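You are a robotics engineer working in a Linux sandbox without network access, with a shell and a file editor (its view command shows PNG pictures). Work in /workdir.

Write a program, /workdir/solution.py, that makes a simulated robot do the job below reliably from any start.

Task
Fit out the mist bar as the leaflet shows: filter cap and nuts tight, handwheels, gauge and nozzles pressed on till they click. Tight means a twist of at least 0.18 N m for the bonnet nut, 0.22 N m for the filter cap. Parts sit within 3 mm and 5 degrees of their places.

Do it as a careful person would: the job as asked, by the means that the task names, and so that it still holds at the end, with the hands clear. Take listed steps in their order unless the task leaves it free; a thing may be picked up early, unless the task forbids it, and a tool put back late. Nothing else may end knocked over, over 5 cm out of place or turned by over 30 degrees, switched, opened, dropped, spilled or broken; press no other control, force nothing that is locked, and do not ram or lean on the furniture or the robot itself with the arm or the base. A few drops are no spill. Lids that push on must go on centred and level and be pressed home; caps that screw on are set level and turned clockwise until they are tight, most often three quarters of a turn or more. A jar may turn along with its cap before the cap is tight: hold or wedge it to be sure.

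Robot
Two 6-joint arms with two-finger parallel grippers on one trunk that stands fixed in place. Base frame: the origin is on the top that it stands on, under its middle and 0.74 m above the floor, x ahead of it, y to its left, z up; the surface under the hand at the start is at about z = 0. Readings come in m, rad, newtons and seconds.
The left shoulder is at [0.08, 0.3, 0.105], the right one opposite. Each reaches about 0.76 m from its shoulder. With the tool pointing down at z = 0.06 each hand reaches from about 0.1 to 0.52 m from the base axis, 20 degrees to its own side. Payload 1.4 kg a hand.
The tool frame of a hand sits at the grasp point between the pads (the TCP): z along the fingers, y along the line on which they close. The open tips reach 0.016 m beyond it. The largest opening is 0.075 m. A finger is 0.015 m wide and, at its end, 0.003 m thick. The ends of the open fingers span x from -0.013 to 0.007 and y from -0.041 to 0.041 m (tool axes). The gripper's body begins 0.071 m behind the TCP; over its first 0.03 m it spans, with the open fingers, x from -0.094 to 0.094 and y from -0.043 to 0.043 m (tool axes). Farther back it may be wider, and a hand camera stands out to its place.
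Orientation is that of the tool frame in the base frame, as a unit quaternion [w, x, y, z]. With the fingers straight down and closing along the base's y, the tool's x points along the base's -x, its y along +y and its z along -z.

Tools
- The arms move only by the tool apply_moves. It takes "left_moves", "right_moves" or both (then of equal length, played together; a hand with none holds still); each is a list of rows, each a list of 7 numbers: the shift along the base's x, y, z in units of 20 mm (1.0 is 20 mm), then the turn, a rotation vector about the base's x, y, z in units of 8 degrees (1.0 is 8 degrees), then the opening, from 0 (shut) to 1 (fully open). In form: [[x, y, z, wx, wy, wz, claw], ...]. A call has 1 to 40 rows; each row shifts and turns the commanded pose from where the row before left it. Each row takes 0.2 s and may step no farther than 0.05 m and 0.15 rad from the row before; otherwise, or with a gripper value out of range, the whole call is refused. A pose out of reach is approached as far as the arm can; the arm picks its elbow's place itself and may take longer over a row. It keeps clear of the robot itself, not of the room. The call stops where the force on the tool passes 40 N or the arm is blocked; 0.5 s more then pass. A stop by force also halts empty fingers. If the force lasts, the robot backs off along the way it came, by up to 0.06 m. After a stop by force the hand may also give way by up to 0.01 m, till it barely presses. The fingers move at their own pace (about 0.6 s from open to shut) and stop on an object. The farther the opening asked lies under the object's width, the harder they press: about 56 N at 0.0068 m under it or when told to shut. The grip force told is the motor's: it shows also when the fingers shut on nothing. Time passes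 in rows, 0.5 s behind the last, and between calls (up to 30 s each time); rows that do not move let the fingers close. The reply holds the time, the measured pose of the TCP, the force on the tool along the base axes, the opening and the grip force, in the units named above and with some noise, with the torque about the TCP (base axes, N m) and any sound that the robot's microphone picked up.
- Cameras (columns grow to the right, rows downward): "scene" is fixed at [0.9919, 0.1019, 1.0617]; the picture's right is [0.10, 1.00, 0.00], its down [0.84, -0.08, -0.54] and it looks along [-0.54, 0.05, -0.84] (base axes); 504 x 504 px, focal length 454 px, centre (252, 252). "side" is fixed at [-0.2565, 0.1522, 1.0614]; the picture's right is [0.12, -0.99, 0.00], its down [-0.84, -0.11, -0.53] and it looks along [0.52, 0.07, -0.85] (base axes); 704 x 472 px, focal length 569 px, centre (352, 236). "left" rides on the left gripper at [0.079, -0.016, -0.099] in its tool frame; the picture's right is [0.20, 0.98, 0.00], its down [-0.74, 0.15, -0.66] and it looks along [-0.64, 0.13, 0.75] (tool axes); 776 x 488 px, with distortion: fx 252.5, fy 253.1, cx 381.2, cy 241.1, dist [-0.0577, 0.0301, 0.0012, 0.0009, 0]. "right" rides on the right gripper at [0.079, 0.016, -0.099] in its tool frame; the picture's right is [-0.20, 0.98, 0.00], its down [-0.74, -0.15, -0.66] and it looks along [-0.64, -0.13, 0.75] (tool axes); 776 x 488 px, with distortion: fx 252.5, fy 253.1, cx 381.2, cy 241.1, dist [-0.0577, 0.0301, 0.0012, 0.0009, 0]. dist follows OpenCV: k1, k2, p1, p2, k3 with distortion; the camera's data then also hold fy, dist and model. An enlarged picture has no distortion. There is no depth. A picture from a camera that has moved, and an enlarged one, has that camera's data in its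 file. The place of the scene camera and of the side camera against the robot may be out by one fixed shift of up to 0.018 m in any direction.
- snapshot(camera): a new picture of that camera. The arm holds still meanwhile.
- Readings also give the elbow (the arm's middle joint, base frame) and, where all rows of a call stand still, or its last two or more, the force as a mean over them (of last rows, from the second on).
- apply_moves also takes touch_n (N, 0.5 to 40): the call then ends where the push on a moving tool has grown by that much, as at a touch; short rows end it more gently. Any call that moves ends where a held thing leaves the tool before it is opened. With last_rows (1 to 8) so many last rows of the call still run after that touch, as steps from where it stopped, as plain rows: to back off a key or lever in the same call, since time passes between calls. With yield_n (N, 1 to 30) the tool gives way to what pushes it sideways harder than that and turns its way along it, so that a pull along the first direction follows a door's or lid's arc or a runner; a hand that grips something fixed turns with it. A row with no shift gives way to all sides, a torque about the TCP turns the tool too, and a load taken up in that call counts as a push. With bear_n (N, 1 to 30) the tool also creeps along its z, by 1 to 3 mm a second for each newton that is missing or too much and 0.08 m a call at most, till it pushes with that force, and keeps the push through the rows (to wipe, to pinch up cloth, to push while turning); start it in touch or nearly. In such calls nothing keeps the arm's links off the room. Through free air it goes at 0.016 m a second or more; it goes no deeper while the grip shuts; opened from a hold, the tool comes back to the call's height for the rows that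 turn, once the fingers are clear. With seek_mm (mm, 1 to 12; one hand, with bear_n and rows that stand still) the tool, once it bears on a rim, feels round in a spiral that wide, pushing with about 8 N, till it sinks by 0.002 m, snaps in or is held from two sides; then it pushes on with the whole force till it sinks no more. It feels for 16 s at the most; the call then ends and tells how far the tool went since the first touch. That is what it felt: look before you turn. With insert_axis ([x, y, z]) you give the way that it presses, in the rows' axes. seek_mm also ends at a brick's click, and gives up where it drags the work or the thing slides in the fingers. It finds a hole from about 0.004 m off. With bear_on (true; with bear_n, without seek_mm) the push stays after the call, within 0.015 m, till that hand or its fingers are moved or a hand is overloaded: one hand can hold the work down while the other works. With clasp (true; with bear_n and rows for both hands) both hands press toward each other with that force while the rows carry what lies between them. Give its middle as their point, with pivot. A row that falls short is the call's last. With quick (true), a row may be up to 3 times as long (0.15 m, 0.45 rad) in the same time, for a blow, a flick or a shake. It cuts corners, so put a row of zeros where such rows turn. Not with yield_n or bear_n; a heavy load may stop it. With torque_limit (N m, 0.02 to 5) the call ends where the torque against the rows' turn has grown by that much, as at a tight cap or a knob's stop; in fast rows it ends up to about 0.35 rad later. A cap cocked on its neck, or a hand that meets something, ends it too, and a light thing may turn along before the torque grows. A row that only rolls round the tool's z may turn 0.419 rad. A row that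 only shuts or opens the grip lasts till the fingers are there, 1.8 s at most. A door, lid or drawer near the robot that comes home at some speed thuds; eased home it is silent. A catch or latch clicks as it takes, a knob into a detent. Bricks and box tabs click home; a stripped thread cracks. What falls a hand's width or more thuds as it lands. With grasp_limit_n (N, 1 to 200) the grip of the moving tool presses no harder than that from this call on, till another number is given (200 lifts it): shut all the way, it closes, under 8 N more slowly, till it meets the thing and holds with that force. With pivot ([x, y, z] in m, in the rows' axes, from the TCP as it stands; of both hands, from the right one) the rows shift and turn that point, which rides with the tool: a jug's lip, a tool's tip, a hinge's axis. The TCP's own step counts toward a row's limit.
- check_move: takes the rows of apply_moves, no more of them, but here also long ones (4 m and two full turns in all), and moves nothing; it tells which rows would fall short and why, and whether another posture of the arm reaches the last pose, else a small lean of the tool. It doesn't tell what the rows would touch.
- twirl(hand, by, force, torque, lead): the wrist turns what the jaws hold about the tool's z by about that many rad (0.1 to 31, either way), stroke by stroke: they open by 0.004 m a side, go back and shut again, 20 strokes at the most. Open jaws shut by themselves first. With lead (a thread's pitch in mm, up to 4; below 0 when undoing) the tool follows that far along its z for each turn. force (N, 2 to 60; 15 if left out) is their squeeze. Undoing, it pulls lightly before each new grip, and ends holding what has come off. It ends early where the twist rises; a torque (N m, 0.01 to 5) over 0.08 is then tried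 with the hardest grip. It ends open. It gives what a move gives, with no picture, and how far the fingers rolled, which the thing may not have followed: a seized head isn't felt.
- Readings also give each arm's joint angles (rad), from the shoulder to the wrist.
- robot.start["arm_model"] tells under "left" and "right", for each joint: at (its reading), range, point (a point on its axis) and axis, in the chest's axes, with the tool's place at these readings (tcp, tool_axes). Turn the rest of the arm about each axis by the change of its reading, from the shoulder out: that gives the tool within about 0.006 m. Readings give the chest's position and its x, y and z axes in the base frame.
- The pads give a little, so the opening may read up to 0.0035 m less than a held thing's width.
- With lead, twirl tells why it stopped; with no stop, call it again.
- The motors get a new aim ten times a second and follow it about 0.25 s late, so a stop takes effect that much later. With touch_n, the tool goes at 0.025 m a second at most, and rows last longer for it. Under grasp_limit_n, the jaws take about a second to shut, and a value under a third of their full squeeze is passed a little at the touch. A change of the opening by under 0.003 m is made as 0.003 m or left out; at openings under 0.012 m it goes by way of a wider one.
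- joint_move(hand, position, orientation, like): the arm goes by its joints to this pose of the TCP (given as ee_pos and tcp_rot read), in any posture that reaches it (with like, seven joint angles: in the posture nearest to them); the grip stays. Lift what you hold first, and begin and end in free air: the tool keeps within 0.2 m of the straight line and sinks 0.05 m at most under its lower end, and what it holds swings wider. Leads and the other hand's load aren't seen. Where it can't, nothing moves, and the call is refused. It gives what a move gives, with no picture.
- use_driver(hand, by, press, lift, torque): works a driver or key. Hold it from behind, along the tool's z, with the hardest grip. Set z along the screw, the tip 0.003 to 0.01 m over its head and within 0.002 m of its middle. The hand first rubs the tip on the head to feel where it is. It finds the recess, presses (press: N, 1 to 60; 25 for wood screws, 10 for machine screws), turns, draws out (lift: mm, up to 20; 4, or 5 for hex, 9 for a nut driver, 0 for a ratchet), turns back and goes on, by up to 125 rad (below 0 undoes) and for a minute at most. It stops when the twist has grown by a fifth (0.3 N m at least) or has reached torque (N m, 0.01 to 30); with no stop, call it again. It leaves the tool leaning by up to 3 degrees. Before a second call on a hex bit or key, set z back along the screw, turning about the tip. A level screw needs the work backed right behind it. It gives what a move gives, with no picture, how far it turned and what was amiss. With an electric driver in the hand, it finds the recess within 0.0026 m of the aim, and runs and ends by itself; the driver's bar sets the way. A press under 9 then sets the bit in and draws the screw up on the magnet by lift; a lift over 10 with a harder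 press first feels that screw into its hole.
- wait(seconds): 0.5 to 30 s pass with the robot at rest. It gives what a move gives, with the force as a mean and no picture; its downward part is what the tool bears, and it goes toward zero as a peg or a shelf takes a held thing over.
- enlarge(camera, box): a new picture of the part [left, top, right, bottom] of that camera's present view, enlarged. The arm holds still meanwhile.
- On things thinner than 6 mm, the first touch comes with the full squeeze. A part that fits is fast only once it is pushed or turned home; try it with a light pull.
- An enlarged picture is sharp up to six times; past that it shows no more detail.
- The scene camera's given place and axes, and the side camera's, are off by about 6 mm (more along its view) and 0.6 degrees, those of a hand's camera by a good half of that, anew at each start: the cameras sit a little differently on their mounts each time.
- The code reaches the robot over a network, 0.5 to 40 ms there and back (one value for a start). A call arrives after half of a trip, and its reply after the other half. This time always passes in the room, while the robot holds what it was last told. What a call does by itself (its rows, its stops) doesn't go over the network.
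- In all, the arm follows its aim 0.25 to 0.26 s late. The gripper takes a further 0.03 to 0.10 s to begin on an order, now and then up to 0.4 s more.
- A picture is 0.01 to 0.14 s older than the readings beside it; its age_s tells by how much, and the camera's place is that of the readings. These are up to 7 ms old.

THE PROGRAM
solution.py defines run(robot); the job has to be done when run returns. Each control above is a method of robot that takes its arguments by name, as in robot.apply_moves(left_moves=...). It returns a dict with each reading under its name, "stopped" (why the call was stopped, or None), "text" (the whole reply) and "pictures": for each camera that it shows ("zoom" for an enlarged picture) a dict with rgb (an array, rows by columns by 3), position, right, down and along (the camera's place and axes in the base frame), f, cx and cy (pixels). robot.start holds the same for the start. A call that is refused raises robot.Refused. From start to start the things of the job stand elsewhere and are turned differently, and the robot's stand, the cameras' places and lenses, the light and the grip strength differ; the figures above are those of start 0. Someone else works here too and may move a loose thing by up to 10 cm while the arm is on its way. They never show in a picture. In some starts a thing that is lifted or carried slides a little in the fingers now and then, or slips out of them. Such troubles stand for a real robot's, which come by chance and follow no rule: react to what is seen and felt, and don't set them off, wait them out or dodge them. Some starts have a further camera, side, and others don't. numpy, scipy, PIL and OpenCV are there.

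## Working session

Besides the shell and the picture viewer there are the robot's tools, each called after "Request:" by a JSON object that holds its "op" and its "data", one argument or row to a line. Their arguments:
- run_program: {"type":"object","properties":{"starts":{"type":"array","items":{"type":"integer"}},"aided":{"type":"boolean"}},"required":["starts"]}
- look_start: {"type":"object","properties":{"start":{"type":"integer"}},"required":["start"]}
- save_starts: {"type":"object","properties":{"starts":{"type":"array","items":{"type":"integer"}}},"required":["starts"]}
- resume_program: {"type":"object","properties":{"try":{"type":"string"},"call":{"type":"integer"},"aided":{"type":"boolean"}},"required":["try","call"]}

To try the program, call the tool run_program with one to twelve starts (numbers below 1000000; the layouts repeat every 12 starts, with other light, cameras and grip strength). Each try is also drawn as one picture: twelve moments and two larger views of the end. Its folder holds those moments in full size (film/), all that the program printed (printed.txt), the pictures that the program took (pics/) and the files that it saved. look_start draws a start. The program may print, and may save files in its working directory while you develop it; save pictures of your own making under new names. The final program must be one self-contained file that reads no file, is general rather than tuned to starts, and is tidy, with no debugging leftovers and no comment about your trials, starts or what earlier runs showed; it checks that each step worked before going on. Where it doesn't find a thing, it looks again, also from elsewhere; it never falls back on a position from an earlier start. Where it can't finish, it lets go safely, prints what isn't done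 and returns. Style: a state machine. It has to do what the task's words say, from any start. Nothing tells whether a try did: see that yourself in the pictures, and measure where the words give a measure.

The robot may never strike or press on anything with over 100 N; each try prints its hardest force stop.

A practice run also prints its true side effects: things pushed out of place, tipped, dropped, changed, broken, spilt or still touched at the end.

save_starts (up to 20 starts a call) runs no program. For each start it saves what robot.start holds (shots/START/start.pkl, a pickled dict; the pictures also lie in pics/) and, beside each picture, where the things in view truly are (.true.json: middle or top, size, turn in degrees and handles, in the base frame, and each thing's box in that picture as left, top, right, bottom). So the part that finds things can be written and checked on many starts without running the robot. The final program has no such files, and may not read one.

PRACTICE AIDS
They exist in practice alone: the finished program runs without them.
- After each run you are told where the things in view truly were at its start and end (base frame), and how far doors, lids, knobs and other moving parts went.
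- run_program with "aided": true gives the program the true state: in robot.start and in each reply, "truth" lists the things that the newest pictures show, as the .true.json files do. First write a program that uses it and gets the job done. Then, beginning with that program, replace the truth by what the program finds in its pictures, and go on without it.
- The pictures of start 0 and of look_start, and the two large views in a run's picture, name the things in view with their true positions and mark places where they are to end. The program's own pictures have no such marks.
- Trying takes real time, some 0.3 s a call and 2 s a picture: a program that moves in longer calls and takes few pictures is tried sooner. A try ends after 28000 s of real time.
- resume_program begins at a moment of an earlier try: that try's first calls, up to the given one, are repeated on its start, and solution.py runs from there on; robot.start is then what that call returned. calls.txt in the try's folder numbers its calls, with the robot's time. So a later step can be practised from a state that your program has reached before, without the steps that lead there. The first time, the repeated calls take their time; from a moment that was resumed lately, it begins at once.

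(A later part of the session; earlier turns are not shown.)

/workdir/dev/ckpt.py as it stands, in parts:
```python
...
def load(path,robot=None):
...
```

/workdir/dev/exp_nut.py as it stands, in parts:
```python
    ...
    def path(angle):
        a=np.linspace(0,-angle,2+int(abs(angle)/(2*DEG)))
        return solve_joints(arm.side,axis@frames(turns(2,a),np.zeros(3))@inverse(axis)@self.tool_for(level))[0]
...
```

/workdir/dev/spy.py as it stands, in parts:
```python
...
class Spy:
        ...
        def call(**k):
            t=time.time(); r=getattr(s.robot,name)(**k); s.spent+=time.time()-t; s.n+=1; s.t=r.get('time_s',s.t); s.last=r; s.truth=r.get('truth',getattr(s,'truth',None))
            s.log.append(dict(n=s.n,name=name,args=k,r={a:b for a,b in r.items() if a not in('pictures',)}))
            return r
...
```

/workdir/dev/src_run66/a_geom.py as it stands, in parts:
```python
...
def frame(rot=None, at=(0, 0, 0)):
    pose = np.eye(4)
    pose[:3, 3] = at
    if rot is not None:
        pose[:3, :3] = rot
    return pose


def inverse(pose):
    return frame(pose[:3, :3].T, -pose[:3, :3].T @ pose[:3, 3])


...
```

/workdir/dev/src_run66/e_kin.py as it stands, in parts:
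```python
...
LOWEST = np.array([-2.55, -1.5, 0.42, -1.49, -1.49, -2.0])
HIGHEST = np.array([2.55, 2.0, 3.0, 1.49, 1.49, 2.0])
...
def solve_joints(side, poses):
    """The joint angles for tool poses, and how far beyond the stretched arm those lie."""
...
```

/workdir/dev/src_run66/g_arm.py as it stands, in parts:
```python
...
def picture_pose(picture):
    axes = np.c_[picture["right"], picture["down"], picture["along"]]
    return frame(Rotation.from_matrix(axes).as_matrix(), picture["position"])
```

View /workdir/v/m.png

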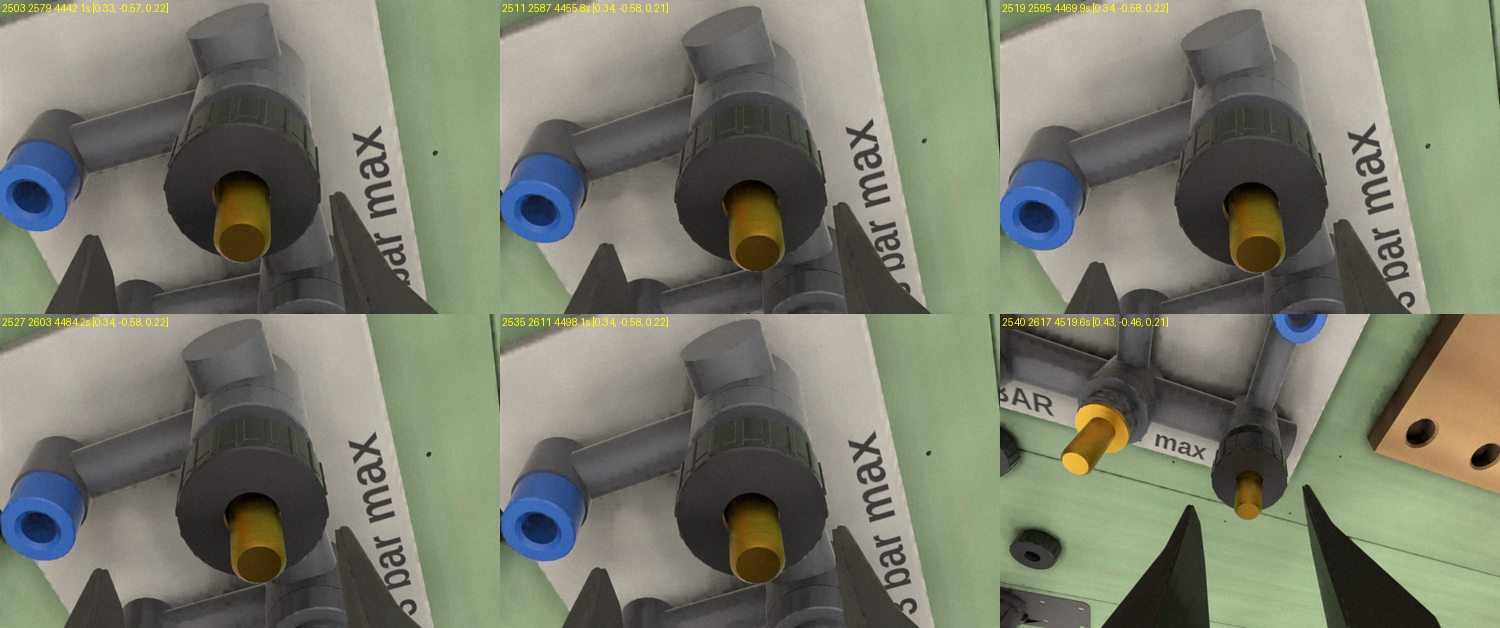

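```bash
cd /workdir/dev; cat > camq.py <<'EOF'
"""camq.py RUN_start side call...: the joints and tool pose at pictures of a built try"""
from lib import *
import sys,glob,os,json
d='/workdir/runs/'+sys.argv[1]; side=sys.argv[2]
calls=[l.split() for l in open(d+'/calls.txt') if l.split()[-1]=='enlarge']
fs=sorted(glob.glob(d+'/pics/*_zoom.json'),key=lambda f:int(os.path.basename(f).split('_')[0]))
s=1 if side=='left' else -1
mount=frame(Rotation.from_matrix(np.c_[[.2*s,.98,0],[-.74,.15*s,-.66],[-.64,.13*s,.75]]).as_matrix(),(.079,-.016*s,-.099))
for c,f in zip(calls,fs):
    if c[0] in sys.argv[3:]:
        t=picture_pose(json.load(open(f)))@inverse(mount); print(c[0],'tcp',(t[:3,3]*1e3).round(),'z',t[:3,2].round(2),'y',t[:3,1].round(2),'q',solve_joints(side,t)[0].round(2))
print('low',LOWEST.round(2),'high',HIGHEST.round(2))
EOF
python camq.py 066_start116 right 468 477 480 481 483 2503 2511 2535 2540; sed -n '/^def solve_joints/,/^def /p' ../src/e_kin.py; grep -a -h " thread " ../runs/063_start104/log.txt ../runs/048_start56/log.txt ../runs/041_start32/log.txt; grep -a -h " thread " ../runs/0[4-6]*/log.txt | awk '{print $NF}' | sort -n | uniq -c | head -12
```

```text
468 tcp [ 161. -579.   55.] z [ 0.01  0.   -1.  ] y [ 0.91 -0.43  0.01] q [-1.33  0.25  1.82  1.07 -0.01  0.68]
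477 tcp [ 163. -582.   55.] z [ 0.02  0.01 -1.  ] y [ 0.9  -0.43  0.01] q [-1.32  0.27  1.8   1.08 -0.02  0.7 ]
480 tcp [ 356. -497.  126.] z [-0.01 -0.06 -1.  ] y [-0.97  0.26 -0.  ] q [-0.44  0.26  1.54  1.33  0.06 -1.75]
481 tcp [ 356. -497.  126.] z [-0.01 -0.06 -1.  ] y [-0.97  0.26 -0.  ] q [-0.44  0.26  1.54  1.33  0.06 -1.75]
483 tcp [ 355. -497.  108.] z [-0.03 -0.06 -1.  ] y [-0.97  0.25  0.01] q [-0.44  0.27  1.6   1.27  0.06 -1.75]
2503 tcp [ 358. -500.  114.] z [ 0.06 -0.07 -1.  ] y [-1.    0.03 -0.07] q [-0.46  0.17  1.7   1.18  0.03 -2.  ]
2511 tcp [ 360. -501.  113.] z [ 0.02  0.   -1.  ] y [-1.    0.06 -0.02] q [-0.48  0.25  1.59  1.29 -0.01 -1.99]
2535 tcp [ 360. -503.  119.] z [ 0.02  0.   -1.  ] y [-1.    0.08 -0.02] q [-0.49  0.25  1.56  1.31 -0.01 -1.98]
2540 tcp [ 350. -496.  112.] z [-0.03 -0.01 -1.  ] y [ 0.56 -0.83 -0.01] q [-0.7   0.27  1.57  1.33  0.03  1.84]
low [-2.55 -1.5   0.42 -1.49 -1.49 -2.  ] high [2.55 2.   3.   1.49 1.49 2.  ]
def solve_joints(side, poses):
    """The joint angles for tool poses, and how far beyond the stretched arm those lie."""
    rot = poses[..., :3, :3]
    wrist = poses[..., :3, 3] - rot @ TCP - shoulder(side)
    swing = np.arctan2(wrist[..., 1], wrist[..., 0])
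    rest = turns(2, -swing) @ rot
    pitch = np.arctan2(rest[..., 0, 2], rest[..., 2, 2]) % (2 * math.pi)
    out = np.hypot(wrist[..., 0], wrist[..., 1]) - LINKS[1, 0] - LINKS[4, 2] * np.sin(pitch)
    up = wrist[..., 2] - LINKS[4, 2] * np.cos(pitch)
    upper, fore = LINKS[2, 2], norm(LINKS[3])
    cosine = (out * out + up * up - upper ** 2 - fore ** 2) / (2 * upper * fore)
    bend = np.arccos(np.clip(cosine, -1, 1))
    lift = np.arctan2(out, up) - np.arctan2(fore * np.sin(bend), upper + fore * np.cos(bend))
    elbow = bend + math.atan2(-LINKS[3, 0], LINKS[3, 2])
    joints = np.stack([swing, lift, elbow, pitch - lift - elbow, np.arcsin(np.clip(-rest[..., 1, 2], -1, 1)),
                       np.arctan2(rest[..., 1, 0], rest[..., 1, 1])], -1)
    return joints, np.maximum(np.abs(cosine) - 1, 0)
187 t338 thread 4.92 ahead 130 sweep 190
452 t836 thread 5.87 ahead 220 sweep 230
551 t1065 thread 4.74 ahead 220 sweep 240
654 t1300 thread 4.91 ahead 200 sweep 230
764 t1538 thread 4.97 ahead 120 sweep 150
213 t381 thread 6.01 ahead 130 sweep 190
485 t876 thread 3.51 ahead 220 sweep 230
587 t1108 thread 5.43 ahead 220 sweep 240
685 t1333 thread 4.38 ahead 200 sweep 230
797 t1569 thread 5.8 ahead 120 sweep 150
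222 t378 thread 6.59 ahead 160 sweep 170
499 t894 thread 4.64 ahead 220 sweep 230
599 t1116 thread 9.48 ahead 220 sweep 230
698 t1335 thread 3.93 ahead 220 sweep 230
799 t1560 thread 5.94 ahead 120 sweep 140
      1 40
      1 60
      2 110
      2 120
      2 130
     16 140
     16 150
      5 160
      2 170
      4 180
      5 190
      9 200
```

```bash
cd /workdir && ls && wc -l src/*.py && ls -d tries/* 2>/dev/null | tail -15; ls -dt */ | head -20
```

```text
build.py
dev
mont.py
pics
runs
shots
solution.py
src
start0
v
    95 src/a_geom.py
   163 src/b_solids.py
   119 src/c_models.py
   272 src/d_view.py
    85 src/e_kin.py
    98 src/f_room.py
   331 src/g_arm.py
   490 src/h_find.py
   114 src/i_plan.py
   391 src/j_grasp.py
   118 src/k_survey.py
   671 src/l_job.py
  2947 total
dev/
runs/
v/
src/
shots/
pics/
start0/
```

```bash
cd /workdir && cat src/l_job.py
```

```text
# ---------------------------------------------------------------- the job

SQUEEZE = {SCREEN: 25, RING: 25}
FIRMEST = {"lay": 12, "screw": 4, "press": 32}
PITCH, STROKE, FREE_TURN, TIGHT = 2 * MM, 30 * DEG, 990 * DEG, 0.38


class Job:
    """The state machine. Each state does one thing, checks it, and returns the state to go on with."""

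    def __init__(self, robot):
        self.robot, self.scene = robot, Scene(robot)
        self.survey, self.chance = Survey(self.scene), np.random.default_rng(2)
        self.todo, self.undone, self.tries = [list(step) for step in STEPS], [], collections.Counter()
        self.move, self.seat, self.tool, self.unchecked = None, None, None, []
        self.slip, self.placed, self.felt = np.eye(4), False, False
        self.level, self.turned, self.ahead, self.sweep, self.twists = 0.0, 0.0, 0.0, 0.0, []

    def run(self):
        state = self.look_round
        while state:
            try:
                state = state()
            except self.robot.Refused:
                state = self.choose if self.may("refusal", 4) else self.finish if state != self.finish else None

    def may(self, what, most, within=None):
        """Counts a try at something for the present seat, or within one move, and tells whether it is still allowed."""
        self.tries[within or self.seat, what] += 1
        return self.tries[within or self.seat, what] <= most

    # ------------------------------------------------------------ what to do next

    def look_round(self):
        if not (self.survey.find_bar() and self.survey.calibrate()):
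            return self.look_round if self.may("survey", 1) else self.finish
        for count in range(12):
            if count >= 4 and self.survey.complete():
                break
            self.survey.look_further()
        note('known', count, [(k.name, len(self.scene.all_of(k))) for k in FIXTURES + PARTS if len(self.scene.all_of(k)) != k.count])  #D
        self.scene.floor, self.unchecked = 0, [thing for thing in self.scene.loose if thing.kind in PARTS]
        return self.choose

    def choose(self):
        scene = self.scene
        if any(arm.held for arm in scene.arms):
            return self.set_aside
        if self.unchecked:
            return self.rescue
        self.todo = [step for step in self.todo if step]
        if not self.todo:
            return self.finish
        self.seat = max(self.todo[0], key=lambda seat: min(norm((scene.bar @ seat.pose)[:3, 3] - shoulder(side)) for side in SIDES))
        self.move = (plan_levelling(scene, self.seat) or plan_move(scene, self.seat, self.chance)
                     or plan_clearing(scene, self.seat.kind, self.chance))
        if self.move is None:
            note('no move for', self.seat.kind.name, [t.middle * 1e3 for t in scene.all_of(self.seat.kind)])  #D
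            return self.search
        m = self.move  #D
        note('MOVE', m.thing.kind.name, m.thing.middle * 1e3, m.arm.side, 'tilt', m.pick.grasps.tilt[m.grasp] / DEG, 'h', m.pick.grasps.pinch[m.grasp] * 1e3, 'skew', m.pick.skew / DEG, 'cost', m.cost, 'seat' if m.seat else 'table', (m.seat or m.put).pose[:3, 3] * 1e3)  #D
        return self.approach if self.may("move", 12) else self.give_up

    def rescue(self):
        """Before anything is fitted, moves a part away from where it would later be hemmed in."""
        thing = self.unchecked[-1]
        self.move = plan_rescue(self.scene, thing, self.chance) if thing in self.scene.loose and self.may("rescue", 6, thing) else None
        if self.move:
            m = self.move  #D
            note('MOVE', m.thing.kind.name, m.thing.middle * 1e3, m.arm.side, 'tilt', m.pick.grasps.tilt[m.grasp] / DEG, 'skew', m.pick.skew / DEG, 'cost', m.cost, 'RESCUE', m.put.pose[:3, 3] * 1e3)  #D
            return self.approach
        self.unchecked.pop()
        return self.choose

    def search(self):
        """Looks for a part that is missing, or more closely at those for which there is no grasp."""
        scene, kind = self.scene, self.seat.kind
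        if not self.may("search", 16):
            return self.give_up
        count, known = self.tries[self.seat, "search"], scene.all_of(kind)
        if kind is RING and kind in scene.astray and not known and self.may("look at neck", 2):
            scene.loose.append(Thing(RING, shifted(scene.bar @ NECK.pose, 0.016 * UP)))
            return self.choose
        if count > 3:
            scene.astray.add(kind)
        if count % 6 == 0:
            scene.unseen = np.maximum(scene.unseen, 0.6)
        self.survey.look_further(np.array([known[count // 2 % len(known)].middle]) if known and count % 2 else None)
        return self.choose

    def give_up(self):
        """Leaves out the present seat, and what would have to go on top of it."""
        left = [seat for step in self.todo for seat in step if norm(seat.pose[:2, 3] - self.seat.pose[:2, 3]) < MM]
        note('GIVE UP', [seat.kind.name for seat in left])  #D
        self.undone += left
        self.todo = [[seat for seat in step if seat not in left] for step in self.todo]
        return self.choose

    def finish(self):
        if self.move and self.move.arm.held:
            self.leave()
        for arm in self.scene.arms:
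            self.park(arm)
        left = self.undone + [seat for step in self.todo for seat in step]
        print("Not done: " + ", ".join(seat.kind.name for seat in left) if left else "All parts are fitted.")

    def park(self, arm):
        return np.abs(arm.joints - PARKED).max() < 0.15 or Room(self.scene, arm).travel(PARKED)

    def hover(self, arm, tool, then=None):
        """Takes the tool to a pose by a free way, if it may then go straight on to another."""
        joints, inside = arm.solve(tool)
        onward = [] if then is None else [(arm.line_to(then, tool), SLOW)]
        return inside > 0 and Room(self.scene, arm).travel(joints, onward, rest=3)

    # ------------------------------------------------------------ picking up

    def approach(self):
        move = self.move
        arm, self.tool = move.arm, move.pick.tool(move.grasp)
        self.park(self.scene.other(arm))
        arm.anchor()
        if Room(self.scene, arm).clear(arm.joints[None], hand_balls(arm.side, move.pick.opening))[0][0] > 4 * MM or self.park(arm):
            arm.grip(move.pick.opening)
        if self.hover(arm, arm.raised(self.tool, RISE), self.tool):
            return self.aim_across if move.pick is move.put else self.aim
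        note('NO WAY')  #D
        arm.failures.append((self.tool, 8))
        self.tries[self.seat, "move"] -= 0.75
        return self.choose

    def aim(self):
        """Measures the part and its neighbours from above it, and checks that the grasp is still a good one."""
        scene, move = self.scene, self.move
        arm, thing, planned = move.arm, move.thing, move.pick.tool(move.grasp)
        for count in range(4):
            view = scene.look(arm, thing.middle, 0.075)
            scene.see_bar(view)
            if thing.fallen and count == 0:
                scene.reconsider(view, thing)
            found = scene.find_again(view, thing)
            shot(view, 'pick', [thing])  #D
            if not found:
                arm.failures.append((planned, 2))
                return self.look_back
            if count == 0:
                scene.notice(view, sure=thing)
            wanted = levelled(thing.pose) @ inverse(move.pick.pose) @ planned
            note('seen', (wanted - planned)[:3, 3] * 1e3, 'slip', (view.slip @ wanted - wanted)[:3, 3] * 1e3, 'arm off', step_between(arm.raised(view.slip @ wanted, RISE), arm.pose) * 1e3)  #D
            if norm(step_between(planned, wanted) * [1, 1, 1, 0.2, 0.2, 0.2]) > 0.03 or not move.pick.allows(scene, thing, wanted, move.grasp):
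                return self.choose
            self.slip, wanted = view.slip, view.slip @ wanted
            self.tool, off = arm.unswung(wanted, (0, 0, 0.009)), norm((arm.raised(wanted, RISE) - arm.pose)[:2, 3])
            if off < 6 * MM and (self.tool is not wanted or count == 3):
                if Room(scene, arm).permits((arm.line_to(self.tool), SLOW)):
                    return self.reach_ring if thing.kind is RING else self.reach
                break
            if not (self.hover(arm, arm.raised(wanted, RISE)) if off > 0.01 else arm.go(arm.raised(wanted, RISE), rest=3)):
                break
        arm.failures.append((planned, 8))
        return self.choose

    def look_back(self):
        """Looks round for a part that isn't where it was."""
        scene, arm, thing = self.scene, self.move.arm, self.move.thing
        note('NOT THERE')  #D
        thing.blur, thing.sightings, thing.absences = 0.01, 0, thing.absences + 1
        scene.notice(scene.look(arm))
        if thing in scene.loose and thing.absences > 2:
            scene.loose.remove(thing)
        scene.miss(thing.middle)
        self.survey.look_further(np.array([thing.middle]))
        return self.choose

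    def reach(self):
        """Brings the open fingers down round the part, the last bit by feel. A hand that is rolled over a lying part
        comes to stand on its lower finger, and gets further down as the fingers narrow."""
        move = self.move
        arm, lying, width = move.arm, move.thing.lying, move.pick.grasps.width[move.grasp]
        goal = carry(self.tool, TIP) - (4 if move.pick.grasps.endwise else 1.5 * lying) * MM * UP
        if arm.solve(self.tool)[0][2] < STRETCHED and not lying:
            there = arm.creep(TIP, goal)
        else:
            above, near = arm.raised(self.tool, 0.8 * RISE), arm.raised(self.tool, arm.doubt_in_height(self.tool))
            arm.follow((arm.line_to(above), 0.012), (arm.line_to(near, above), 0.008))
            note('near', (carry(arm.pose, TIP) - goal) * 1e3, 'for', (near - self.tool)[2, 3] * 1e3)  #D
            high = np.inf
            for _ in range(4):
                if high < 0.01 and lying and abs(self.tool[2, 1]) > 0.15:
                    arm.grip(max((arm.opening + width) / 2, width + 6 * MM))
                arm.nudge(TIP, goal, 1.2 * MM)
                arm.dip(TIP, carry(arm.pose, TIP)[2] - goal[2])
                high = carry(arm.pose, TIP)[2] - goal[2]
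                note('stage', (carry(arm.pose, TIP) - goal) * 1e3, arm.gap * 1e3, arm.read * 1e3)  #D
                if high < 3.5 * MM:
                    break
            there = high < 8 * MM
        note('down', (carry(arm.pose, TIP) - goal) * 1e3, step_between(self.tool, arm.pose)[3:] / DEG)  #D
        return self.grasp if there else self.missed

    def reach_ring(self):
        """Brings one fingertip down inside the ring and one outside it, till they stand on what it lies on."""
        scene, move = self.scene, self.move
        arm, ring = move.arm, move.thing
        for aside in np.array([0.6, -0.4, 1.6]) * MM:
            arm.go(arm.raised(self.tool, 0.019 if move.pick.skew else 0.0095), 0.01, rest=3)
            before, view = carry(self.slip, ring.middle), scene.look(arm, ring.middle, 0.045, slip=self.slip)
            scene.find_again(view, ring)
            self.slip, middle = view.slip, carry(view.slip, ring.middle)
            self.tool = shifted(self.tool, middle - before)
            out = unit((carry(self.tool, CORNER) - middle) * [1, 1, 0])
            ground = carry(self.tool, CORNER) + aside * out
            arm.nudge(CORNER, ground + 4.5 * MM * UP, 0.4 * MM)
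            arm.dip(CORNER, carry(arm.pose, CORNER)[2] - ground[2] + 3 * MM)
            note('ring tip', (carry(arm.pose, CORNER) - ground) @ np.c_[out, np.cross(UP, out), UP] * 1e3, 'moved', (middle - before) * 1e3)  #D
            if carry(arm.pose, CORNER)[2] < ground[2] + 3.3 * MM:
                return self.grasp
        return self.missed

    def grasp(self):
        """Shuts the fingers, lifts the part and checks that it has come along."""
        scene, move = self.scene, self.move
        arm, thing, grasps, tool = move.arm, move.thing, move.pick.grasps, move.arm.pose
        arm.grip(0, grasp_limit_n=30 if grasps.endwise else SQUEEZE.get(thing.kind, 55))
        width = grasps.width[move.grasp]
        note('gap', arm.gap * 1e3, 'width', width * 1e3, 'force', arm.reply[arm.side + '_grasp_force'], step_between(tool, arm.pose) * 1e3)  #D
        if not -min(4 * MM, 0.4 * width) < arm.gap + 1.2 * MM - width < min(4 * MM, 0.4 * width) + 0.025 * abs(move.pick.skew):
            return self.missed
        planned, pinch = grasps.in_tool[move.grasp], grasps.pinch[move.grasp] * UP
        seen = planned if move.pick.skew else inverse(tool) @ self.slip @ levelled(thing.pose)
        place = carry(seen, pinch) * [1, 0, 1] + carry(planned, pinch) * [0, 1, 0]
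        swing = turn_onto(unit(planned[:3, 2] * [1, 0, 1]), unit(seen[:3, 2] * [1, 0, 1]))
        thing.in_tool = frame(swing @ planned[:3, :3], place) @ frame(None, -pinch)
        thing.planned, thing.width, arm.held = planned, min(arm.gap, width), thing
        scene.loose.remove(thing)
        arm.go(arm.raised(arm.pose, RISE), 0.012, free=False)
        if self.sight() or self.holds():
            return self.bring
        arm.held = None
        scene.loose.append(thing)
        return self.missed

    def holds(self):
        arm = self.move.arm
        return arm.gap > min(0.6 * arm.held.width, 6 * MM)

    def missed(self):
        move = self.move
        note('MISSED')  #D
        move.arm.failures.append((self.tool, 3))
        move.arm.grip(move.pick.opening)
        move.arm.go(move.arm.raised(move.arm.pose, max((self.tool - move.arm.pose)[2, 3] + RISE, 0)), 0.012, free=False)
        found = self.scene.find_again(self.scene.look(move.arm, move.thing.middle, 0.075, slip=self.slip), move.thing)
        if not found:
            self.scene.astray.add(move.thing.kind)
        return self.choose if found else self.look_back

    def lost(self):
        """Looks for a part that has left the fingers."""
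        scene, arm, thing = self.scene, self.move.arm, self.move.thing
        note('LOST', arm.gap * 1e3)  #D
        places = np.array([thing.middle, arm.pose[:3, 3]]) * [1, 1, 0]
        arm.held = None
        arm.follow(free=False, rest=0)
        scene.astray.add(thing.kind)
        for place in np.linspace(*places, 4):
            scene.miss(place, 0.16)
        self.survey.look_further(places[1:])
        self.survey.look_further()
        return self.choose

    # ------------------------------------------------------------ carrying

    def goal(self):
        """The pose in which the held part is to end, as the arm's own readings have it."""
        move = self.move
        return shifted(self.slip @ self.scene.bar @ move.seat.pose, move.parallax) if move.seat else move.put.pose

    def foot(self):
        """Where the held part's foot is against its goal, and how its axis leans."""
        part = inverse(self.goal()) @ self.move.arm.pose @ self.move.thing.in_tool
        return np.r_[part[:3, 3], part[:2, 2]]
< truncated lines 285-392 >
...vel = 3 * MM, thing.middle[2]
        scene.loose.append(thing)
        self.let_go()
        if scene.find_again(scene.look(arm, thing.middle, 0.075), thing):
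            return self.choose
        scene.astray.add(thing.kind)
        return self.look_back

    def let_go(self):
        arm = self.move.arm
        arm.follow(free=False, rest=0)
        arm.grip(max(self.move.put.opening, 0.011))
        arm.held = None
        arm.go(shifted(arm.pose, self.move.put.rise * UP), 0.012, free=False)

    # ------------------------------------------------------------ fitting

    def align(self):
        """Brings the part's foot over the mouth of its seat."""
        move = self.move
        arm, seat, mouth = move.arm, move.seat, move.seat.entry - move.seat.home
        for _ in range(6):
            seen = self.sight(seat)
            if not self.holds():
                return self.lost
            if self.slid():
                return self.rethink
            if not seen and not self.may("part unseen", 2, move):
                return self.baulk
            foot = self.foot()
            off, lean, height = norm(foot[:2]), norm(foot[3:]), foot[2] - mouth
            if seen and off < 3.5 * MM and lean < 2 * DEG and 2 * MM < height < 9 * MM:
                break
            level = mouth + 5 * MM if off < 3.5 * MM or seat.over == seat.entry else max(foot[2], mouth + 5 * MM)
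            arm.go(arm.unswung(self.tool_for(level), move.thing.in_tool[:3, 3]), 0.008, rest=3)
        else:
            if not self.may("out of line", 1, move) or off > 6 * MM:
                return self.baulk
        if not self.placed and self.may("seat unseen", 4):
            return self.baulk
        return self.lay_ring if seat.kind is RING else self.enter

    def enter(self):
        """Aims the foot finely and lowers it into the mouth."""
        move = self.move
        arm, seat, foot = move.arm, move.seat, move.thing.in_tool[:3, 3]
        mouth, misses = seat.entry - seat.home, self.tries[move, "miss"]
        aside = 1.5 * MM * (misses > 1) * rot_z(2.4 * misses)[0]
        arm.nudge(foot, carry(self.goal(), (mouth - MM) * UP + aside), 0.5 * MM)
        note('nudged', self.foot() * 1e3)  #D
        if self.foot()[2] > mouth + 0.02:
            return self.back_off
        arm.dip(foot, self.foot()[2] - mouth + 5.5 * MM)
        note('dipped', self.foot() * 1e3, 'depth', (mouth - self.foot()[2]) * 1e3)  #D
        if self.foot()[2] > mouth - 2.6 * MM:
            arm.go(shifted(arm.pose, -2.5 * MM * UP), 0.004, free=False, push=pushing(carry(arm.pose, foot), 4))
            note('pushed', self.foot() * 1e3, 'depth', (mouth - self.foot()[2]) * 1e3)  #D
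        return self.push_home if self.foot()[2] < mouth - 2.6 * MM and norm(self.foot()[:2]) < 5 * MM else self.back_off

    def back_off(self):
        """Lifts a part that has missed the mouth. As its foot stood on the rim, what it seemed to be higher or lower
        than that tells by how much the camera misjudges its distance."""
        move = self.move
        arm, seat, mouth = move.arm, move.seat, move.seat.entry - move.seat.home
        if self.sight(seat) and abs(self.foot()[2] - mouth) < 4.5 * MM:
            line = unit(carry(arm.pose, move.thing.in_tool[:3, 3]) - (arm.pose @ arm.camera_in_tool())[:3, 3])
            move.parallax += line * (self.foot()[2] - mouth + 0.5 * MM) / min(line[2], -0.6)
            note('parallax', move.parallax * 1e3, self.foot() * 1e3)  #D
        arm.go(shifted(arm.pose, (mouth + 7 * MM - self.foot()[2]) * UP), 0.006, free=False)
        return self.align if self.may("miss", 4, move) else self.baulk

    def lay_ring(self):
        """Hooks the ring's far side over the neck, draws it up against that and lets it slide down."""
        move = self.move
        arm, seat = move.arm, move.seat
        mouth, centre = seat.entry - seat.home, move.thing.in_tool[:3, 3]
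        far = unit((carry(arm.pose, centre) - carry(arm.pose, CORNER)) * [1, 1, 0])
        level = self.tool_for(mouth + 9 * MM)
        pivot = carry(level, CORNER)
        arm.go(frame(rot_vec(np.cross(UP, far) * 7 * DEG), pivot + far * MM) @ shifted(level, -pivot), 0.008, rest=3)
        arm.nudge(centre, carry(self.goal(), mouth * UP) + far * MM, 0.4 * MM)
        note('ring over', self.foot() * 1e3, 'far', far @ self.goal()[:3, :3], truth_of(self))  #D
        arm.dip(CORNER, carry(arm.pose, CORNER)[2] - self.goal()[2, 3] - mouth + MM)
        note('ring down', self.foot() * 1e3, 'tip', (carry(arm.pose, CORNER)[2] - self.goal()[2, 3] - mouth) * 1e3)  #D
        arm.nudge(centre, carry(self.goal(), self.foot()[2] * UP) - 1.5 * MM * far, 0.4 * MM)
        self.let_go()
        return self.inspect_ring

    def see_ring(self):
        """Measures the ring on the neck. Tells whether it is there, and whether it is down."""
        scene, ring = self.scene, self.move.thing
        view = scene.look(self.move.arm, carry(self.goal(), [(0, 0, 0.03), (0, 0, -0.01)]), 0.036, slip=self.slip)
        if scene.see_seat(view, NECK):
            self.slip = view.slip
        seen = scene.see_on_neck(view, ring)
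        part = inverse(scene.bar @ NECK.pose) @ ring.pose
        note('INSPECT', ring.kind.name, 'seen', seen, part[:3, 3] * 1e3, part[:2, 2] / DEG, truth_of(self))  #D
        return seen, seen and norm(part[:2, 3]) < 4 * MM and part[2, 3] < 4.5 * MM and norm(part[:2, 2]) < 7 * DEG

    def inspect_ring(self):
        """Looks whether the ring has slid down the neck."""
        scene, ring = self.scene, self.move.thing
        ring.pose, ring.blur = shifted(scene.bar @ NECK.pose, 0.012 * UP), MM
        scene.loose.append(ring)
        seen, down = self.see_ring()
        if down or not seen:
            scene.loose.remove(ring)
        return self.accept if down else self.choose if seen else self.lost

    def aim_across(self):
        """Measures a ring that has stayed on the rim, and brings the open fingers down on either side of it."""
        scene, move = self.scene, self.move
        arm, ring, planned = move.arm, move.thing, move.thing.pose
        view = scene.look(arm)
        scene.see_bar(view)
        self.slip = view.slip
        seen, down = self.see_ring()
        if down or not seen:
            scene.loose.remove(ring)
            return self.accept if down else self.search
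        self.tool = self.slip @ shifted(self.tool, ring.middle - carry(planned, RING.middle))
        if abs((ring.pose - planned)[:3, 2] @ self.tool[:3, 1]) > 8 * DEG or ring.sightings == 0:
            ring.sightings += 1
            return self.choose
        arm.go(self.tool, 0.008, rest=3)
        arm.nudge(TIP, carry(self.tool, TIP), 1.2 * MM)
        arm.dip(TIP, (carry(arm.pose, TIP) - carry(self.tool, TIP))[2])
        note('across', step_between(self.tool, arm.pose) * 1e3)  #D
        return self.level_ring

    def level_ring(self):
        """Grips the ring lightly, turns it level round the neck and lets it slide down."""
        arm, ring = self.move.arm, self.move.thing
        arm.grip(2 * RING.radius - 2 * MM, grasp_limit_n=SQUEEZE[RING])
        level = self.slip @ levelling(self.scene.bar, ring) @ inverse(self.slip) @ arm.pose
        note('gripped', arm.gap * 1e3, arm.reply[arm.side + '_grasp_force'], step_between(self.tool, arm.pose) * 1e3)  #D
        arm.go(level, 0.008, free=False)
        note('levelled', arm.gap * 1e3, arm.reply[arm.side + '_grasp_force'], step_between(level, arm.pose) * 1e3)  #D
        arm.dip(TIP, (carry(arm.pose, TIP) - carry(level, TIP))[2] + 5 * MM)
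        self.scene.loose.remove(ring)
        self.let_go()
        return self.inspect_ring

    def push_home(self):
        """Takes the part down its seat, and pushes harder while it sticks."""
        arm, seat, force, lowest = self.move.arm, self.move.seat, 0, np.inf
        self.slip = shifted(self.slip, self.goal()[:3, :2] @ self.foot()[:2])
        arm.heard = ""
        for _ in range(30):
            height = self.foot()[2]
            step = 3 * MM if force else np.clip(height - 2 * MM, 4 * MM, 0.012)
            played = arm.go(self.tool_for(height - step), 0.005, free=False, push=pushing(self.goal()[:3, 3], force))
            note('F', force, self.foot() * 1e3, arm.exerted()[:3], arm.heard)  #D
            force, lowest = force + 4 * (height - self.foot()[2] < 0.4 * step), min(lowest, self.foot()[2])
            astray = not played or self.foot()[2] < -0.01 or norm(self.foot()[:2]) > 7 * MM
            if "snap" in arm.heard or astray or force > FIRMEST[seat.fixing]:
                break
        leeway = (2 + self.tries[seat, "retake"] if seat.fixing == "lay" else 10) * MM
        self.felt = "snap" in arm.heard or seat.fixing != "press" and not astray and lowest < leeway
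        if not self.felt:
            arm.follow(free=False)
            if (self.sight(seat) or astray) and (norm(self.foot()[:2]) > 4 * MM or self.foot()[2] > (seat.entry - seat.home) / 2):
                return self.back_off
        return self.start_thread if seat.fixing == "screw" else self.release

    def start_thread(self):
        """Finds how far the hand can turn about the seat's axis."""
        self.level, self.turned, self.twists = self.foot()[2], 0.0, []
        room, axis = Room(self.scene, self.move.arm), frame(None, self.goal()[:3, 3])
        tools = axis @ frames(turns(2, np.outer([-1, 1], SPINS[1:23])), np.zeros(3)) @ inverse(axis) @ self.tool_for(0)
        self.ahead, behind = SPINS[np.cumprod(tool_costs(room, tools, self.move.put.opening, self.level) < 9, 1).sum(1)]
        self.sweep = max(self.ahead + behind, 20 * DEG)
        note('thread', self.level * 1e3, 'ahead', self.ahead / DEG, 'sweep', self.sweep / DEG)  #D
        return self.screw

    def turn(self, angle, pace, **options):
        """Turns the tool clockwise about the seat's axis, at the height that the thread gives. Returns how far it went."""
        arm, axis, before = self.move.arm, frame(None, self.goal()[:3, 3]), self.move.arm.pose
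        tool = self.tool_for(max(self.level - PITCH * self.turned / (2 * math.pi), 0))
        angles = np.linspace(0, -angle, 2 + int(abs(angle) / (2 * DEG)))
        arm.follow((solve_joints(arm.side, axis @ frames(turns(2, angles), np.zeros(3)) @ inverse(axis) @ tool)[0], pace), **options)
        went = angle - wrap(angle + step_between(before, arm.pose)[5])
        self.ahead -= went
        return went

    def twist(self, angle):
        """Turns the gripped part, and returns by how much the twist then exceeds that of the free thread."""
        arm = self.move.arm
        went = self.turn(angle, 0.04, free=False, push=pushing(self.goal()[:3, 3], 3))
        self.turned += went
        self.twists.append(arm.wrench[5])
        note('twist', angle / DEG, 'went', went / DEG, 'sum', self.turned / DEG, self.foot() * 1e3, 'read', arm.wrench[5], arm.heard, truth_of(self))  #D
        return arm.wrench[5] - (np.median(self.twists[:-1]) if len(self.twists) > 3 else 0.05)

    def wind_back(self, angle):
        """Takes a new grip on the part, further back."""
        arm = self.move.arm
        arm.follow(free=False, rest=0)
        arm.grip(self.move.put.opening)
        self.turn(-min(angle, max(self.sweep - self.ahead, 0)), FAST)
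        arm.grip(0, grasp_limit_n=55)

    def screw(self):
        """One short stroke, clockwise."""
        if self.ahead < 15 * DEG:
            self.wind_back(self.sweep)
        if not self.holds() or self.turned > 12 * math.pi or not self.may("stroke", 400):
            self.felt = False
            return self.release
        return self.tighten if self.twist(min(self.ahead, STROKE / 2 if self.turned > FREE_TURN else STROKE)) > 0.2 else self.screw

    def tighten(self):
        """Turns on with a fresh grip, in small steps, till the part is surely tight."""
        self.wind_back(max(45 * DEG - self.ahead, 0))
        self.felt = self.holds() and any(self.twist(step * DEG) > TIGHT for step in (8, 9, 11, 14))
        return self.release if self.felt else self.screw

    def release(self):
        move = self.move
        move.thing.pose = shifted(self.scene.bar @ move.seat.pose, max(self.foot()[2], 0) * UP * (not self.felt))
        self.let_go()
        return self.inspect

    def see_let_go(self):
        """Measures the part that has been let go on its seat. Tells whether it is there, and its pose against its home."""
        scene, seat, thing = self.scene, self.move.seat, self.move.thing
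        view = scene.look(self.move.arm, carry(self.goal(), [(0, 0, thing.kind.height), (0, 0, 0.02 - seat.home)]), 0.03, slip=self.slip)
        scene.loose.append(thing)
        if scene.see_seat(view, seat):
            self.slip = view.slip
        scene.loose.remove(thing)
        seen = scene.see_fitted(view, thing)
        part = inverse(scene.bar @ seat.pose) @ thing.pose
        note('INSPECT', thing.kind.name, 'felt', self.felt, 'seen', seen, part[:3, 3] * 1e3, part[:2, 2] / DEG, truth_of(self))  #D
        return seen, part

    def inspect(self):
        """Looks whether the part sits at its home."""
        seat, (seen, part) = self.move.seat, self.see_let_go()
        in_line = norm(part[:2, 3]) < 4 * MM and norm(part[:2, 2]) < 9 * DEG
        self.felt |= seat.fixing == "lay" and seen and part[2, 3] < 1.5 * MM
        high = part[2, 3] > (8 if seat.kind is SCREEN else 3) * MM
        doubted = seen and (high or not in_line) and seat.fixing != "press" and self.may("doubt", 2)
        if self.felt and not doubted:
            return self.accept
        return self.retake if in_line and (seat.fixing != "press" or self.may("same grasp", 1, self.move)) else self.loosen

    def accept(self):
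        seat, thing = self.move.seat, self.move.thing
        note('FITTED', thing.kind.name)  #D
        thing.pose = seat.pose
        self.scene.fitted.append(thing)
        self.todo[0].remove(seat)
        return self.choose

    def retake(self):
        """Takes hold again of a part that stands on its seat but isn't home."""
        move = self.move
        arm, thing = move.arm, move.thing
        if not self.may("retake", 4):
            self.scene.loose.append(thing)
            return self.give_up
        thing.in_tool = thing.planned
        arm.go(self.tool_for(max(thing.pose[2, 3] - move.seat.home, 0)), 0.008, rest=3)
        arm.grip(0, grasp_limit_n=SQUEEZE.get(thing.kind, 55))
        arm.held = thing
        return self.push_home if self.holds() else self.lost

    def loosen(self):
        """Counts a part that has missed its seat, or needs another grasp, among the loose things again."""
        scene, thing = self.scene, self.move.thing
        note('LOOSEN')  #D
        thing.level = thing.middle[2]
        scene.loose.append(thing)
        scene.astray.add(thing.kind)
        return self.choose if scene.find_again(scene.look(self.move.arm, thing.middle, 0.075, slip=self.slip), thing) else self.look_back


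def run(robot):
    Job(robot).run()
```

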